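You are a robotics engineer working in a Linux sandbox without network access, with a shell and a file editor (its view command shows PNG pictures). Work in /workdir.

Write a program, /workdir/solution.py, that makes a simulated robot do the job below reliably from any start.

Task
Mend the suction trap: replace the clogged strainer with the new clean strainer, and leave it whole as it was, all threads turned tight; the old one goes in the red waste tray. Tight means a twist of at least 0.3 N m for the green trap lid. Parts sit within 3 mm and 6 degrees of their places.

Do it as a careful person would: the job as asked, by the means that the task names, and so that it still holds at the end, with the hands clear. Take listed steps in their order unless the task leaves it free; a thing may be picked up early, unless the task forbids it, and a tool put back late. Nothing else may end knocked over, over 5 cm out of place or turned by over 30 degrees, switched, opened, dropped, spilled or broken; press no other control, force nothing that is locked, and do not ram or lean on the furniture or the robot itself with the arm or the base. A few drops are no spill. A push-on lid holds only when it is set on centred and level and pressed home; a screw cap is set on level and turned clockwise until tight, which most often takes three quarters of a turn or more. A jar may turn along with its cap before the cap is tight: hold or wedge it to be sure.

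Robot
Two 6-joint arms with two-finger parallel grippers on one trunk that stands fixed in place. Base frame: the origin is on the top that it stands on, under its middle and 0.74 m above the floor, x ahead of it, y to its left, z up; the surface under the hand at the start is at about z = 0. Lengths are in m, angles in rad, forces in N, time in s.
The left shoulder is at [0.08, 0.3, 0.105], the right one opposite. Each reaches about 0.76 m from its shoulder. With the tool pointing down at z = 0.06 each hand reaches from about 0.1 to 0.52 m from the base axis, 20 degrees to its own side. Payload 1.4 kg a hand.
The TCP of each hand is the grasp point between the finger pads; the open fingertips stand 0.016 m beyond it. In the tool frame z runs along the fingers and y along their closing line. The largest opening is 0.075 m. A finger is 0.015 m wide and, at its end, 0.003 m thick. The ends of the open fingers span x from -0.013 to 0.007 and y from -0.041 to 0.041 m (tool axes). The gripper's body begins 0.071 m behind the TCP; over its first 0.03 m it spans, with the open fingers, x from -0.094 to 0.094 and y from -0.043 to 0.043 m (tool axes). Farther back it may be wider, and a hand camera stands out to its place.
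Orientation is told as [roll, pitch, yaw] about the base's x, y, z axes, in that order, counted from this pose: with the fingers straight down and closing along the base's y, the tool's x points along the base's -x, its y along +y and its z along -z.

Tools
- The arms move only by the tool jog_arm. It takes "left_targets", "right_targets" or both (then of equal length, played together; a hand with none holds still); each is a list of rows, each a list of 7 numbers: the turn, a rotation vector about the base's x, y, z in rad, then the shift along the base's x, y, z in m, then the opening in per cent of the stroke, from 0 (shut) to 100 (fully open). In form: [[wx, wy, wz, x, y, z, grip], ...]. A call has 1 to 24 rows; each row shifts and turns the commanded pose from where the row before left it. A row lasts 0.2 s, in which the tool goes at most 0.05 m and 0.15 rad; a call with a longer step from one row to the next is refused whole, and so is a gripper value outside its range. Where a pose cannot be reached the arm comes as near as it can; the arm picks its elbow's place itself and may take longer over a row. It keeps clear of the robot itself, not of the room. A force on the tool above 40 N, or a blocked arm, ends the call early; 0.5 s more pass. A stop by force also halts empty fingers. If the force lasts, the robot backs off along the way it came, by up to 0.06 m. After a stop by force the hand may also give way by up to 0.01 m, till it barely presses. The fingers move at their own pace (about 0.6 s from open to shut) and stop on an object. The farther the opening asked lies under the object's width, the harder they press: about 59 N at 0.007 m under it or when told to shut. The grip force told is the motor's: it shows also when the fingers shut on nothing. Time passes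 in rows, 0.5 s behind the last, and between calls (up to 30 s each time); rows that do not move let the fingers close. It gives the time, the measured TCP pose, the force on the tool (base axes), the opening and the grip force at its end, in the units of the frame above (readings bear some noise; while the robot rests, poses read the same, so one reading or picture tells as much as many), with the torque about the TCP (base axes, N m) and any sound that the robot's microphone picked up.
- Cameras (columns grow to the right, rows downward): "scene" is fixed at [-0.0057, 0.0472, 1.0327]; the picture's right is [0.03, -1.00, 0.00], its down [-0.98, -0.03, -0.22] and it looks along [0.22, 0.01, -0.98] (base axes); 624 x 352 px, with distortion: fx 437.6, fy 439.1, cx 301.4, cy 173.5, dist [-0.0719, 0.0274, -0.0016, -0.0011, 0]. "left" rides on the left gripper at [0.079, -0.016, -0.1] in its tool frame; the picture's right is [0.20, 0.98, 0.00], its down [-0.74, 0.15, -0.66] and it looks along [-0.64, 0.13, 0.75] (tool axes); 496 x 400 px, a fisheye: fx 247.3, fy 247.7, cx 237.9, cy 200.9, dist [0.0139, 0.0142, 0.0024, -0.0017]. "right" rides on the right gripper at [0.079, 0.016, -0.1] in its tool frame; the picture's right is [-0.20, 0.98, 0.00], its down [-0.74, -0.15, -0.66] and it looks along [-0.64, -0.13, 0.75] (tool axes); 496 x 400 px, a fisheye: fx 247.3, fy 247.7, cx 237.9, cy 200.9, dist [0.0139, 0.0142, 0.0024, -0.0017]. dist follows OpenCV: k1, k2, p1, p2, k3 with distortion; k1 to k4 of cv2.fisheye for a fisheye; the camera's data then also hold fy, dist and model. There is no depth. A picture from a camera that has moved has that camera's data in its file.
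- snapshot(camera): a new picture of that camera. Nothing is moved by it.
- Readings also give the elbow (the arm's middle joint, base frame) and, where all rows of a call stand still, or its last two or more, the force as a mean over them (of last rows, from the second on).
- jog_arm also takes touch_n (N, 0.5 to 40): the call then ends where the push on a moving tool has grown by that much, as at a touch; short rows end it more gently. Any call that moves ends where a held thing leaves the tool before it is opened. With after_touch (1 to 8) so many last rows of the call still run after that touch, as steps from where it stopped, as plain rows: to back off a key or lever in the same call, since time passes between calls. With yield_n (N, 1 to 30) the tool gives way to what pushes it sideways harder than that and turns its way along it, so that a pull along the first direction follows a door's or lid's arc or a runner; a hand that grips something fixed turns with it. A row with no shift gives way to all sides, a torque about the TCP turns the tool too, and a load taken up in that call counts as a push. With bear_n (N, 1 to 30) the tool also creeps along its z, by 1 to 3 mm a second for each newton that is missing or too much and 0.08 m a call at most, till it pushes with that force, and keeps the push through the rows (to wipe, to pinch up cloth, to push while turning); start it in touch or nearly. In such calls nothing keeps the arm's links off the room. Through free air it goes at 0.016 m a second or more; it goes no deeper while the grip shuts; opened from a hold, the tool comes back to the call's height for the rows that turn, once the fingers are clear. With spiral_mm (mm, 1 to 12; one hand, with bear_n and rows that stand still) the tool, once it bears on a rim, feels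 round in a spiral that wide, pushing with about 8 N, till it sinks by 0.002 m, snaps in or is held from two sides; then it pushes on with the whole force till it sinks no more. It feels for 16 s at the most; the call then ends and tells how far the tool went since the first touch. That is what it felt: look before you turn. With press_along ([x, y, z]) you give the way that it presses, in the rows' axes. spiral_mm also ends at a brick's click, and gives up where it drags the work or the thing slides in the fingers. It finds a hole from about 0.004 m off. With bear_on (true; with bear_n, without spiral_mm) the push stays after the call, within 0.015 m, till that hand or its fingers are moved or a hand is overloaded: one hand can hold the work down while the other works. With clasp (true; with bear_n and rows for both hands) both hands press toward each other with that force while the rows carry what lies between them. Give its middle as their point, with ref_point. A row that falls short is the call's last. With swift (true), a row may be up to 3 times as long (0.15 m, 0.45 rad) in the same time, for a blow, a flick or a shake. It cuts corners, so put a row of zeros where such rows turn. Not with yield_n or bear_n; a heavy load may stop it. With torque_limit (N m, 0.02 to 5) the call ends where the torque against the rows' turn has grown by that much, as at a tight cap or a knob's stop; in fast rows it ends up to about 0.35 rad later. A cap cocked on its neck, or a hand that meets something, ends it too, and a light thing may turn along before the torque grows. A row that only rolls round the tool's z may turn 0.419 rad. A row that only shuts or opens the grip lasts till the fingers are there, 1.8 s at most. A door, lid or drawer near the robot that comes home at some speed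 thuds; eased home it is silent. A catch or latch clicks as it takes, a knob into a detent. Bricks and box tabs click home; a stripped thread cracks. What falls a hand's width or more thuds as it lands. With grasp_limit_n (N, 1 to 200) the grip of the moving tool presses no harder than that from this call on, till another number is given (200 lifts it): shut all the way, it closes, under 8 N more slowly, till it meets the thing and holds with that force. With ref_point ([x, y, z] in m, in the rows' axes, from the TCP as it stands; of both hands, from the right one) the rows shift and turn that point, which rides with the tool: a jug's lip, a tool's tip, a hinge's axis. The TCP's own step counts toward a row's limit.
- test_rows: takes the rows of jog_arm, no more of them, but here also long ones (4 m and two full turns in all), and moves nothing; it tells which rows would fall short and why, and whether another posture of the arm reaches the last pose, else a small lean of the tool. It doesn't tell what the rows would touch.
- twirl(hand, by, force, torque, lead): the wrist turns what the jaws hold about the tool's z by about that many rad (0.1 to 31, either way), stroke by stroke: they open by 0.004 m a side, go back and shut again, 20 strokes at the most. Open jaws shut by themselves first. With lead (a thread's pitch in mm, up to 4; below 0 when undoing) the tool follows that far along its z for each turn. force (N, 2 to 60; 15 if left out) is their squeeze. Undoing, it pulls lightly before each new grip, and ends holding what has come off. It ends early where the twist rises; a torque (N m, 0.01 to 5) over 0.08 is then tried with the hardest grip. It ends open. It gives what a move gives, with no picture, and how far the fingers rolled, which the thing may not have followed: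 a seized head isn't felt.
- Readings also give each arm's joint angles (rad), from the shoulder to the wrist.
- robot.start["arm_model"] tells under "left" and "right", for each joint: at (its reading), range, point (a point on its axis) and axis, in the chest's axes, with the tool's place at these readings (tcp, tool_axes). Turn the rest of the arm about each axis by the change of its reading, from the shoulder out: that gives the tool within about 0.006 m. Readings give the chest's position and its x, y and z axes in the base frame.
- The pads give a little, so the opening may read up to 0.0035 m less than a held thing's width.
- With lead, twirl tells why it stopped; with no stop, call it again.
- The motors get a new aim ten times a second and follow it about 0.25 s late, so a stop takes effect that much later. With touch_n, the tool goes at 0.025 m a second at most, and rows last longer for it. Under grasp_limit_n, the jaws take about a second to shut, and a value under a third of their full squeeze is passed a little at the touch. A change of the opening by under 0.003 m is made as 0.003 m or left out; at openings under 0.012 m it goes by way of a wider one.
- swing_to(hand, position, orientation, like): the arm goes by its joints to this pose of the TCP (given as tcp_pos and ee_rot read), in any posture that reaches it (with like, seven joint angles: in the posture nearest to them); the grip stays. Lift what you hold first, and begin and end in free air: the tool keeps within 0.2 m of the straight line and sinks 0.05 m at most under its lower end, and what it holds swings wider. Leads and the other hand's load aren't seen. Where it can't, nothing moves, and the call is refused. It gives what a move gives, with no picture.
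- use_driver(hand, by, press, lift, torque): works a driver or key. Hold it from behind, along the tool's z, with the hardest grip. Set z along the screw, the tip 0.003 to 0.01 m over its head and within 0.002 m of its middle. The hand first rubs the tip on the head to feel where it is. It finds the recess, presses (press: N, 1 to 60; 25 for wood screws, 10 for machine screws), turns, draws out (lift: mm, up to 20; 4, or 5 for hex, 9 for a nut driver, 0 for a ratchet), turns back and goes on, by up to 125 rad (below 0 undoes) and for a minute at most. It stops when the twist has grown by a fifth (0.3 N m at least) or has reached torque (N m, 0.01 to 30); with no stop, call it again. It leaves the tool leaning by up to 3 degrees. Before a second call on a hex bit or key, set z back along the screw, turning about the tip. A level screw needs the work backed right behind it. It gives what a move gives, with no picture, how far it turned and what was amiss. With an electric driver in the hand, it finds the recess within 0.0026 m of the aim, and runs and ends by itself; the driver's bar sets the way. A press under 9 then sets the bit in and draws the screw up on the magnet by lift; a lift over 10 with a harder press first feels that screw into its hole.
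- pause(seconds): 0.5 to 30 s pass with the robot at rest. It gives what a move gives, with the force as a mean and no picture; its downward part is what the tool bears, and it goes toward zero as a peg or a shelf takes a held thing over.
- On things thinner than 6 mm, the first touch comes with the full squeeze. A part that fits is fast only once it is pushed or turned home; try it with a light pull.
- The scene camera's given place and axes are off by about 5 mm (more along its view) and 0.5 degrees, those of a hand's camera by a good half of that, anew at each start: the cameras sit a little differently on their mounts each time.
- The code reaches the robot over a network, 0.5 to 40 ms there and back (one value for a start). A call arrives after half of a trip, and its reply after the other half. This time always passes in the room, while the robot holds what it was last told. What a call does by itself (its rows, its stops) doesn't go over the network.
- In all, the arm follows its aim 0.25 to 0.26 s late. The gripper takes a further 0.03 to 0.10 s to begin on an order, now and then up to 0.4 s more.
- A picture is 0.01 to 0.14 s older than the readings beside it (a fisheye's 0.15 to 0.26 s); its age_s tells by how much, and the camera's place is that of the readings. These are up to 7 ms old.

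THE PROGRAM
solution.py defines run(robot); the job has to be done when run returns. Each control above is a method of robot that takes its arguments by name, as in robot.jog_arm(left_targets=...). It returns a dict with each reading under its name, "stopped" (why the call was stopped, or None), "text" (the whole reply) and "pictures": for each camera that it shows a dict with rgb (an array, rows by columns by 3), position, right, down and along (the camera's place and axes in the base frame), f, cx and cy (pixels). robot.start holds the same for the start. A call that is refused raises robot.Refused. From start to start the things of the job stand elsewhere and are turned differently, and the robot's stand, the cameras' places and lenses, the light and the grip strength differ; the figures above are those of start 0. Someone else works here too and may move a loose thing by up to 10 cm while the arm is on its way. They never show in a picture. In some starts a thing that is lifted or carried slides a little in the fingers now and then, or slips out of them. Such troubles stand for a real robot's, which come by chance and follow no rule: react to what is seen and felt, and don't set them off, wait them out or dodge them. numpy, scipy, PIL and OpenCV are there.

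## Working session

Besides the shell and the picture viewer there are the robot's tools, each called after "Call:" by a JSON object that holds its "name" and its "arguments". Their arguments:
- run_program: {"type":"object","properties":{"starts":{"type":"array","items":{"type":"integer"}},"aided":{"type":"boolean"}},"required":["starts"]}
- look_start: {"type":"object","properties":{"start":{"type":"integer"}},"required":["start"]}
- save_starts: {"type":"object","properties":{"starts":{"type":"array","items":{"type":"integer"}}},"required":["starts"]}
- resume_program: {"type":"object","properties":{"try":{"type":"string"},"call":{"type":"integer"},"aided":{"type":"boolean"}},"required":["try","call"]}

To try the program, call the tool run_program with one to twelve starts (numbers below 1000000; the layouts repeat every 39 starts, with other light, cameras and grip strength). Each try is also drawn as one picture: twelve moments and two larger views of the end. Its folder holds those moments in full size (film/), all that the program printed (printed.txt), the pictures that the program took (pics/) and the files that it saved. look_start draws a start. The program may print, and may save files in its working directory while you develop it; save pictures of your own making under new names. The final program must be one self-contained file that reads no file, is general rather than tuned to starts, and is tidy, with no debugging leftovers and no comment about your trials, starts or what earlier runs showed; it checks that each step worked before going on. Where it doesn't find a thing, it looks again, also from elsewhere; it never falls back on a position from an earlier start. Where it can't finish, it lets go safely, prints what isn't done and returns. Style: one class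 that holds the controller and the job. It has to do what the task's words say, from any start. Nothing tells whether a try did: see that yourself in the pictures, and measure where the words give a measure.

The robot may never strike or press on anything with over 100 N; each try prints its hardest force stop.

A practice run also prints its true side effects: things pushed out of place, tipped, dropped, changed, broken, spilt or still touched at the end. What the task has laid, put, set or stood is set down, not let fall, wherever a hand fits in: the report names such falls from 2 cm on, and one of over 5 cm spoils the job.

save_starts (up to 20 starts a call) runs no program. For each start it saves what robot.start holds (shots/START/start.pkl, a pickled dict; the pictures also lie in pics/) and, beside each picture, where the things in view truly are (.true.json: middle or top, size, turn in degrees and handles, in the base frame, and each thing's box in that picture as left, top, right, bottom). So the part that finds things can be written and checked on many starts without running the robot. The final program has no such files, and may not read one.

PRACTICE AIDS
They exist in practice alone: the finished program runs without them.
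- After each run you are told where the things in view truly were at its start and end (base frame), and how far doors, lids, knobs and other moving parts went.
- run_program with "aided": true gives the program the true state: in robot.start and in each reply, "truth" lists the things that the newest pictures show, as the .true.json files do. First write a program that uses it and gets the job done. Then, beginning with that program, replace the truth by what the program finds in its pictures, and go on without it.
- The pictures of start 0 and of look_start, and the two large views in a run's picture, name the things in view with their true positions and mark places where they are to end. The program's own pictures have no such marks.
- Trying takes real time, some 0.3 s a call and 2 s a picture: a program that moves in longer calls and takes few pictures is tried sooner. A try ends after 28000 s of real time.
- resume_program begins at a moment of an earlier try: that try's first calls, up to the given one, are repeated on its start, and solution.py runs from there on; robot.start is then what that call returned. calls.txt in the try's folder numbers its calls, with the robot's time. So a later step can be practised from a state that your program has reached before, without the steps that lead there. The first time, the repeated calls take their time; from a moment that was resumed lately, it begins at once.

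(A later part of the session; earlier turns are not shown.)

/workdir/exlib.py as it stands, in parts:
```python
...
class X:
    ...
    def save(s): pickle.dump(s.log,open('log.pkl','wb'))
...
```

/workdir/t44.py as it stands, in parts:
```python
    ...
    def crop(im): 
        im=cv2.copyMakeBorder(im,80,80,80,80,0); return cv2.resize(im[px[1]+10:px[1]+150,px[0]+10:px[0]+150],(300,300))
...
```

```bash
cd /workdir && cmp solution.py solution_v5.py && echo same && ls runs/034_start1012 runs/034_start1003 && cat runs/034_start1012/printed.txt && grep -n -i -E "stop|slip|left the|thud" runs/034_start1012/calls.txt | head -30
```

```text
same
runs/034_start1003:
calls.txt
film
film.png
pics
printed.txt
solution.py

runs/034_start1012:
calls.txt
film
film.png
pics
printed.txt
solution.py
Setback: the left arm was stopped.
Setback: the green lid is elsewhere than planned.
The trap is closed and its lid is tight.
```

```bash
cd /workdir && ls -d runs/034_* && for d in runs/034_*; do echo "== $d"; cat $d/printed.txt; done | head -120
```

```text
runs/034_start1000
runs/034_start1003
runs/034_start1006
runs/034_start1009
runs/034_start1012
runs/034_start1015
runs/034_start1018
runs/034_start1021
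runs/034_start1024
runs/034_start1027
== runs/034_start1000
The trap is closed and its lid is tight.
== runs/034_start1003
The trap is closed and its lid is tight.
== runs/034_start1006
The trap is closed and its lid is tight.
== runs/034_start1009
The trap is closed and its lid is tight.
== runs/034_start1012
Setback: the left arm was stopped.
Setback: the green lid is elsewhere than planned.
The trap is closed and its lid is tight.
== runs/034_start1015
The trap is closed and its lid is tight.
== runs/034_start1018
The trap is closed and its lid is tight.
== runs/034_start1021
The trap is closed and its lid is tight.
== runs/034_start1024
The trap is closed and its lid is tight.
== runs/034_start1027
The trap is closed and its lid is tight.
```

View /workdir/runs/034_start1012/film.png

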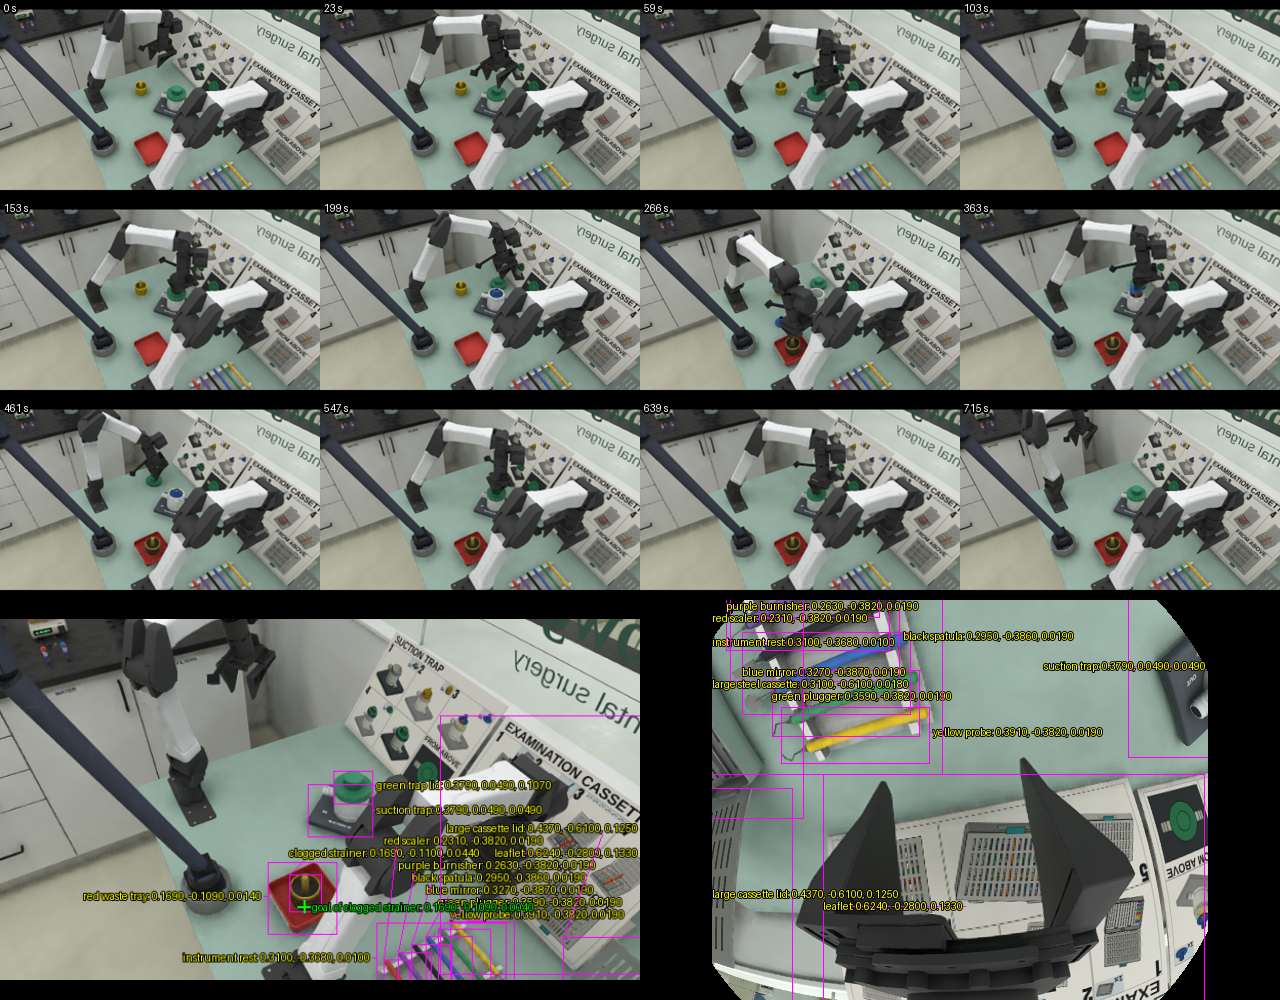

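View /workdir/runs/034_start1003/film.png

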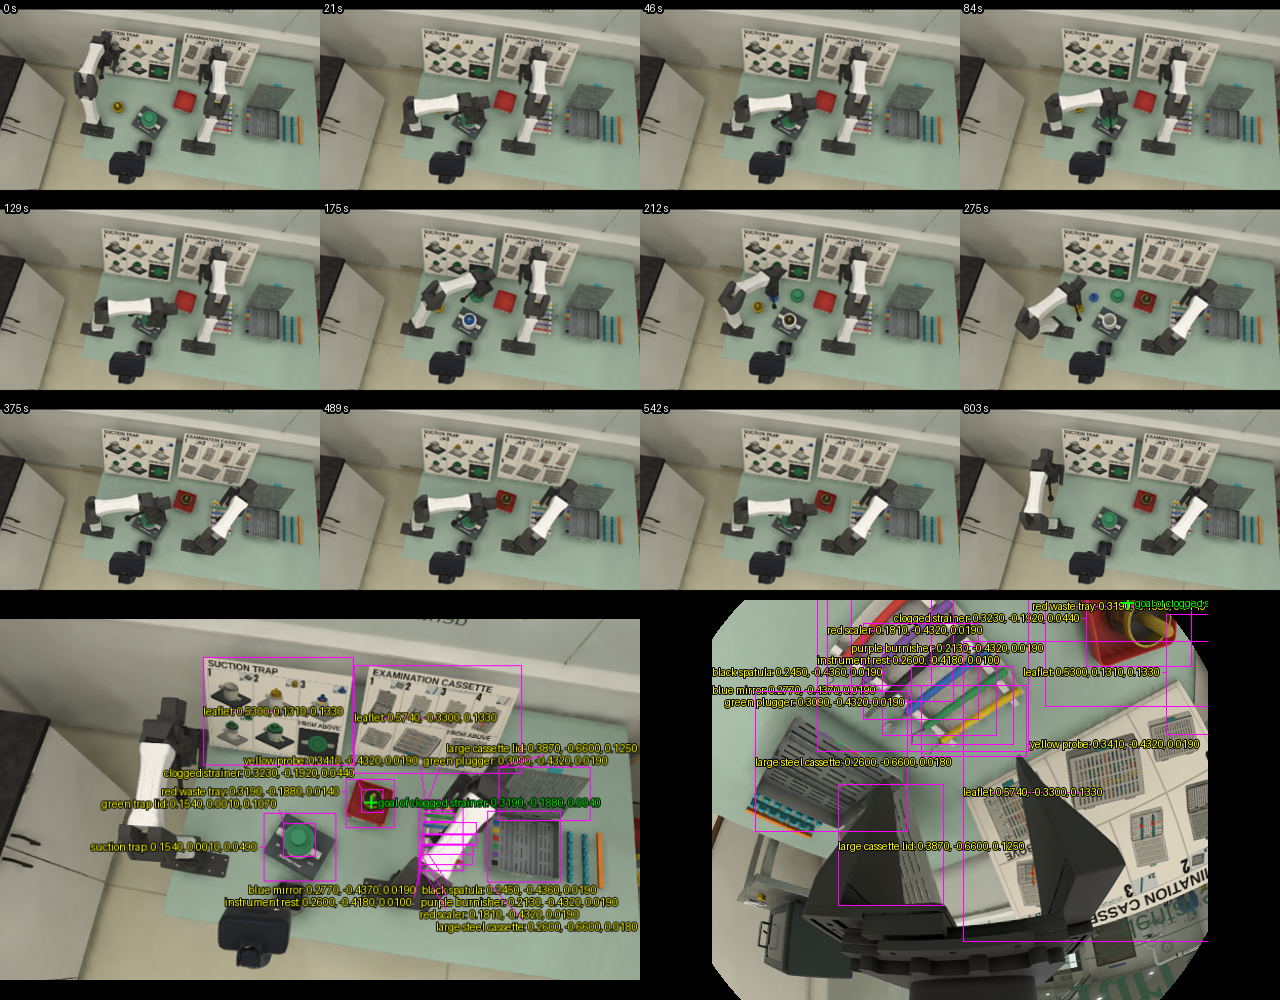

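```bash
cd /workdir && cat runs/034_start1012/calls.txt | cut -c1-200 | head -220; cmp solution.py runs/034_start1012/solution.py && echo same
```

```text
1 0.0 s snapshot
2 1.2 s snapshot
3 1.3 s snapshot
4 2.2 s swing_to
5 4.4 s jog_arm
6 7.4 s jog_arm
7 7.4 s snapshot
8 12.0 s jog_arm
9 12.0 s snapshot
10 16.6 s jog_arm
11 16.6 s snapshot
12 22.5 s jog_arm
13 22.5 s snapshot
14 22.8 s snapshot
15 24.2 s jog_arm
16 27.7 s jog_arm
17 27.8 s snapshot
18 29.3 s jog_arm
19 30.5 s jog_arm
20 32.2 s jog_arm
21 32.2 s snapshot
22 33.6 s jog_arm
23 34.7 s jog_arm
24 35.9 s jog_arm
25 37.0 s jog_arm
26 38.1 s jog_arm
27 40.0 s jog_arm
28 45.0 s jog_arm
29 45.0 s snapshot
30 46.6 s jog_arm
31 47.7 s jog_arm
32 48.9 s jog_arm
33 50.0 s jog_arm
34 51.1 s jog_arm
35 53.0 s jog_arm
36 54.0 s jog_arm
37 59.3 s jog_arm
38 64.7 s jog_arm
39 67.2 s jog_arm
40 68.3 s jog_arm
41 69.4 s jog_arm
42 70.8 s jog_arm
43 76.2 s jog_arm
44 80.1 s jog_arm
45 80.1 s snapshot
46 81.5 s jog_arm
47 82.6 s jog_arm
48 83.8 s jog_arm
49 85.7 s jog_arm
50 86.6 s jog_arm
51 92.0 s jog_arm
52 97.3 s jog_arm
53 99.9 s jog_arm
54 101.0 s jog_arm
55 102.1 s jog_arm
56 103.5 s jog_arm
57 108.8 s jog_arm
58 112.8 s jog_arm
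59 112.8 s snapshot
60 114.1 s jog_arm
61 115.2 s jog_arm
62 116.4 s jog_arm
63 117.5 s jog_arm
64 118.8 s jog_arm
65 120.8 s jog_arm
66 121.7 s jog_arm
67 127.0 s jog_arm
68 132.4 s jog_arm
69 134.9 s jog_arm
70 136.0 s jog_arm
71 137.2 s jog_arm
72 138.5 s jog_arm
73 143.9 s jog_arm
74 146.2 s jog_arm
75 146.2 s snapshot
76 147.6 s jog_arm
77 148.7 s jog_arm
78 149.9 s jog_arm
79 151.0 s jog_arm
80 152.7 s jog_arm
81 153.6 s jog_arm
82 159.0 s jog_arm
83 161.9 s jog_arm
84 163.0 s jog_arm
85 164.2 s jog_arm
86 166.3 s jog_arm
87 166.3 s snapshot
88 169.0 s jog_arm
89 172.7 s jog_arm
90 172.7 s snapshot
91 174.3 s jog_arm
92 176.1 s jog_arm
93 176.1 s snapshot
94 177.5 s jog_arm
95 178.7 s jog_arm
96 179.8 s jog_arm
97 181.7 s jog_arm
98 182.6 s jog_arm
99 184.0 s jog_arm
100 185.9 s jog_arm
101 185.9 s snapshot
102 191.1 s jog_arm
103 191.1 s snapshot
104 193.7 s jog_arm
105 195.0 s jog_arm
106 196.1 s jog_arm
107 197.3 s jog_arm
108 199.2 s jog_arm
109 199.2 s snapshot
110 199.4 s snapshot
111 202.7 s jog_arm
112 205.9 s jog_arm
113 206.0 s snapshot
114 207.6 s jog_arm
115 209.5 s jog_arm
116 209.5 s snapshot
117 210.9 s jog_arm
118 212.0 s jog_arm
119 214.3 s jog_arm
120 215.3 s jog_arm
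121 217.4 s jog_arm
122 217.4 s snapshot
123 221.5 s jog_arm
124 221.5 s snapshot
125 224.0 s jog_arm
126 225.4 s jog_arm
127 226.5 s jog_arm
128 228.0 s jog_arm
129 230.2 s jog_arm
130 230.2 s snapshot
131 230.3 s snapshot
132 231.9 s jog_arm
133 234.9 s jog_arm
134 234.9 s snapshot
135 236.6 s jog_arm
136 238.5 s jog_arm
137 238.5 s snapshot
138 240.0 s jog_arm
139 242.3 s jog_arm
140 243.2 s jog_arm
141 246.3 s jog_arm
142 246.4 s snapshot
143 251.4 s jog_arm
144 251.4 s snapshot
145 253.1 s jog_arm
146 254.3 s jog_arm
147 255.4 s jog_arm
148 256.5 s jog_arm
149 257.6 s jog_arm
150 257.7 s snapshot
151 260.1 s jog_arm
152 261.5 s jog_arm
153 262.6 s jog_arm
154 263.7 s jog_arm
155 265.9 s jog_arm
156 265.9 s snapshot
157 266.1 s snapshot
158 267.9 s jog_arm
159 272.4 s jog_arm
160 272.4 s snapshot
161 274.1 s jog_arm
162 275.5 s jog_arm
163 277.4 s jog_arm
164 277.4 s snapshot
165 278.7 s jog_arm
166 279.9 s jog_arm
167 281.0 s jog_arm
168 282.1 s jog_arm
169 283.2 s jog_arm
170 285.6 s jog_arm
171 286.5 s jog_arm
172 288.4 s jog_arm
173 288.4 s snapshot
174 292.7 s jog_arm
175 292.7 s snapshot
176 294.3 s jog_arm
177 295.6 s jog_arm
178 296.8 s jog_arm
179 297.9 s jog_arm
180 299.0 s jog_arm
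181 300.4 s jog_arm
182 301.9 s jog_arm
183 303.2 s jog_arm
184 303.2 s snapshot
185 305.5 s jog_arm
186 306.6 s jog_arm
187 308.0 s jog_arm
188 309.3 s jog_arm
189 309.3 s snapshot
190 311.3 s jog_arm
191 312.4 s jog_arm
192 313.7 s jog_arm
193 315.2 s jog_arm
194 316.8 s jog_arm
195 318.3 s jog_arm
196 319.8 s jog_arm
197 321.0 s jog_arm
198 322.1 s jog_arm
199 323.2 s jog_arm
200 325.2 s jog_arm
201 325.2 s snapshot
202 325.5 s snapshot
203 327.5 s jog_arm
204 330.8 s jog_arm
205 330.8 s snapshot
206 332.3 s jog_arm
207 334.2 s jog_arm
208 334.2 s snapshot
209 335.5 s jog_arm
210 336.7 s jog_arm
211 337.9 s jog_arm
212 339.1 s jog_arm
213 341.4 s jog_arm
214 342.4 s jog_arm
215 344.3 s jog_arm
216 344.3 s snapshot
217 348.8 s jog_arm
218 348.8 s snapshot
219 350.4 s jog_arm
220 351.5 s jog_arm
same
```

```bash
cd /workdir && sed -n 220,330p runs/034_start1012/calls.txt | tr '\n' ';' ; echo; ls runs/034_start1012/pics | grep png | tr '\n' ' '
```

```text
220 351.5 s jog_arm;221 352.7 s jog_arm;222 353.8 s jog_arm;223 354.9 s jog_arm;224 356.2 s jog_arm;225 357.4 s jog_arm;226 357.4 s snapshot;227 358.8 s jog_arm;228 360.0 s jog_arm;229 361.1 s jog_arm;230 362.2 s jog_arm;231 363.4 s jog_arm;232 364.7 s jog_arm;233 365.8 s jog_arm;234 365.8 s snapshot;235 367.4 s jog_arm;236 368.5 s jog_arm;237 369.7 s jog_arm;238 370.8 s jog_arm;239 371.9 s jog_arm;240 373.3 s jog_arm;241 374.4 s jog_arm;242 374.4 s snapshot;243 376.0 s jog_arm;244 377.1 s jog_arm;245 378.3 s jog_arm;246 379.4 s jog_arm;247 380.6 s jog_arm;248 382.1 s jog_arm;249 383.2 s jog_arm;250 383.2 s snapshot;251 384.6 s jog_arm;252 385.8 s jog_arm;253 386.9 s jog_arm;254 388.0 s jog_arm;255 389.2 s jog_arm;256 390.5 s jog_arm;257 391.6 s jog_arm;258 391.6 s snapshot;259 393.1 s jog_arm;260 394.2 s jog_arm;261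 395.3 s jog_arm;262 396.4 s jog_arm;263 397.7 s jog_arm;264 399.0 s jog_arm;265 400.1 s jog_arm;266 401.3 s jog_arm;267 402.4 s jog_arm;268 403.5 s jog_arm;269 404.7 s jog_arm;270 406.0 s jog_arm;271 407.3 s jog_arm;272 408.4 s jog_arm;273 409.6 s jog_arm;274 411.7 s jog_arm;275 411.7 s snapshot;276 411.9 s snapshot;277 413.8 s jog_arm;278 417.9 s jog_arm;279 417.9 s snapshot;280 419.4 s jog_arm;281 421.1 s jog_arm;282 421.1 s snapshot;283 422.4 s jog_arm;284 424.4 s jog_arm;285 425.3 s jog_arm;286 427.2 s jog_arm;287 427.2 s snapshot;288 429.6 s jog_arm;289 430.7 s jog_arm;290 431.5 s swing_to;291 433.1 s jog_arm;292 433.1 s snapshot;293 437.3 s jog_arm;294 439.4 s jog_arm;295 439.4 s snapshot;296 444.0 s jog_arm;297 445.2 s jog_arm;298 447.4 s jog_arm;299 447.5 s snapshot;300 449.2 s jog_arm;301 450.3 s jog_arm;302 452.0 s jog_arm;303 452.1 s snapshot;304 453.4 s jog_arm;305 454.5 s jog_arm;306 455.6 s jog_arm;307 456.7 s jog_arm;308 457.9 s jog_arm;309 459.8 s jog_arm;310 460.7 s jog_arm;311 462.6 s jog_arm;312 462.7 s snapshot;313 466.8 s jog_arm;314 466.8 s snapshot;315 468.5 s jog_arm;316 468.5 s snapshot;317 470.5 s jog_arm;318 471.6 s jog_arm;319 472.8 s jog_arm;320 473.9 s jog_arm;321 475.0 s jog_arm;322 476.4 s jog_arm;323 477.7 s jog_arm;324 477.7 s snapshot;325 479.1 s jog_arm;326 480.2 s jog_arm;327 481.3 s jog_arm;328 482.5 s jog_arm;329 483.6 s jog_arm;330 484.9 s jog_arm;
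000_left.png 000_right.png 000_scene.png 001_scene.png 002_left.png 003_right.png 008_scene.png 010_left.png 013_left.png 016_left.png 017_scene.png 020_left.png 025_left.png 035_left.png 057_left.png 077_left.png 097_left.png 111_scene.png 114_left.png 118_left.png 127_left.png 129_left.png 136_left.png 137_scene.png 140_left.png 143_left.png 150_left.png 152_left.png 159_left.png 160_scene.png 163_left.png 166_left.png 172_left.png 174_left.png 181_left.png 187_left.png 188_scene.png 191_left.png 195_left.png 205_left.png 207_left.png 217_left.png 222_left.png 235_left.png 236_scene.png 239_left.png 242_left.png 251_left.png 253_left.png 261_left.png 270_left.png 278_left.png 287_left.png 295_left.png 313_left.png 314_scene.png 317_left.png 320_left.png 325_left.png 330_left.png 334_left.png 338_left.png 342_left.png 352_left.png 354_left.png 356_left.png 364_left.png 377_left.png 378_scene.png 381_left.png 384_left.png 391_left.png 420_left.png 449_left.png 479_left.png 511_left.png 
```

```bash
cd /workdir && grep -n "was stopped" -B22 -A6 solution.py | head -120
```

```text
760-        arm.command, arm.in_step, arm.used = pose, True, True
761-
762-    def play(self, arm, path, pace=1.0, free=True):
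763-        """Follow true joint angles, leading each joint by as much as its friction makes it lag."""
764-        path = np.array([arm.joints + arm.errors[:6] - BACKLASH * arm.heading, *path])
765-        poses = [forward(arm.geometry, joints)[0] for joints in path]
766-        effort = np.cumsum([0, *(1e-6 + self.row_share(gap(a, b)) for a, b in zip(poses, poses[1:]))])
767-        count = int(effort[-1] * 2.0 / pace) + 1
768-        marks = effort[-1] * np.sin(np.linspace(0, np.pi / 2, count + 1)[1:])
769-        command, rows, anchor, push = arm.command, [], path[0].copy(), np.zeros(6)
770-        for joints in np.array([np.interp(marks, effort, angles) for angles in path.T]).T:
771-            going = np.abs(joints - anchor) > 0.0015
772-            push[going], anchor[going] = np.sign(joints - anchor)[going], joints[going]
773-            arm.heading = np.where(push, push, arm.heading)
774-            aim = joints - arm.errors[:6] + BACKLASH * arm.heading + arm.lag[:, 0] + push * arm.lag[:, 1]
775-            aim = np.clip(aim, *(arm.nominal.limits + [0.003, -0.003]).T)
776-            target = forward(arm.nominal, aim)[0]
777-            step = gap(command, target)
778-            pieces = int(self.row_share(step)) + 1
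779-            rows += [step / pieces] * pieces
780-            command = target
781-        if not self.send(arm, rows + [np.zeros(6)] * 2):
782:            raise RuntimeError(f'the {arm.side} arm was stopped')
783-        if free:
784-            self.learn_lag(arm, aim - arm.joints, push, np.abs(path - path[0]).max())
785-
786-    @staticmethod
787-    def row_share(step):
788-        return max(np.linalg.norm(step[:3]) / 0.048, np.linalg.norm(step[3:]) / 0.145)
```

```bash
cd /workdir && python3 -c "
from PIL import Image, ImageDraw
n=['314_scene','320_left','325_left','330_left','334_left','338_left','377_left','378_scene']
W=Image.new('RGB',(4*496,800))
for i,k in enumerate(n):
    im=Image.open(f'runs/034_start1012/pics/{k}.png').convert('RGB')
    if 'scene' in k: im=im.crop((100,0,420,258)).resize((496,400))
    ImageDraw.Draw(im).text((5,5),k,fill=(255,255,0))
    W.paste(im,((i%4)*496,(i//4)*400))
W.save('chk1012.png')
"
```

```text
(no output)
```

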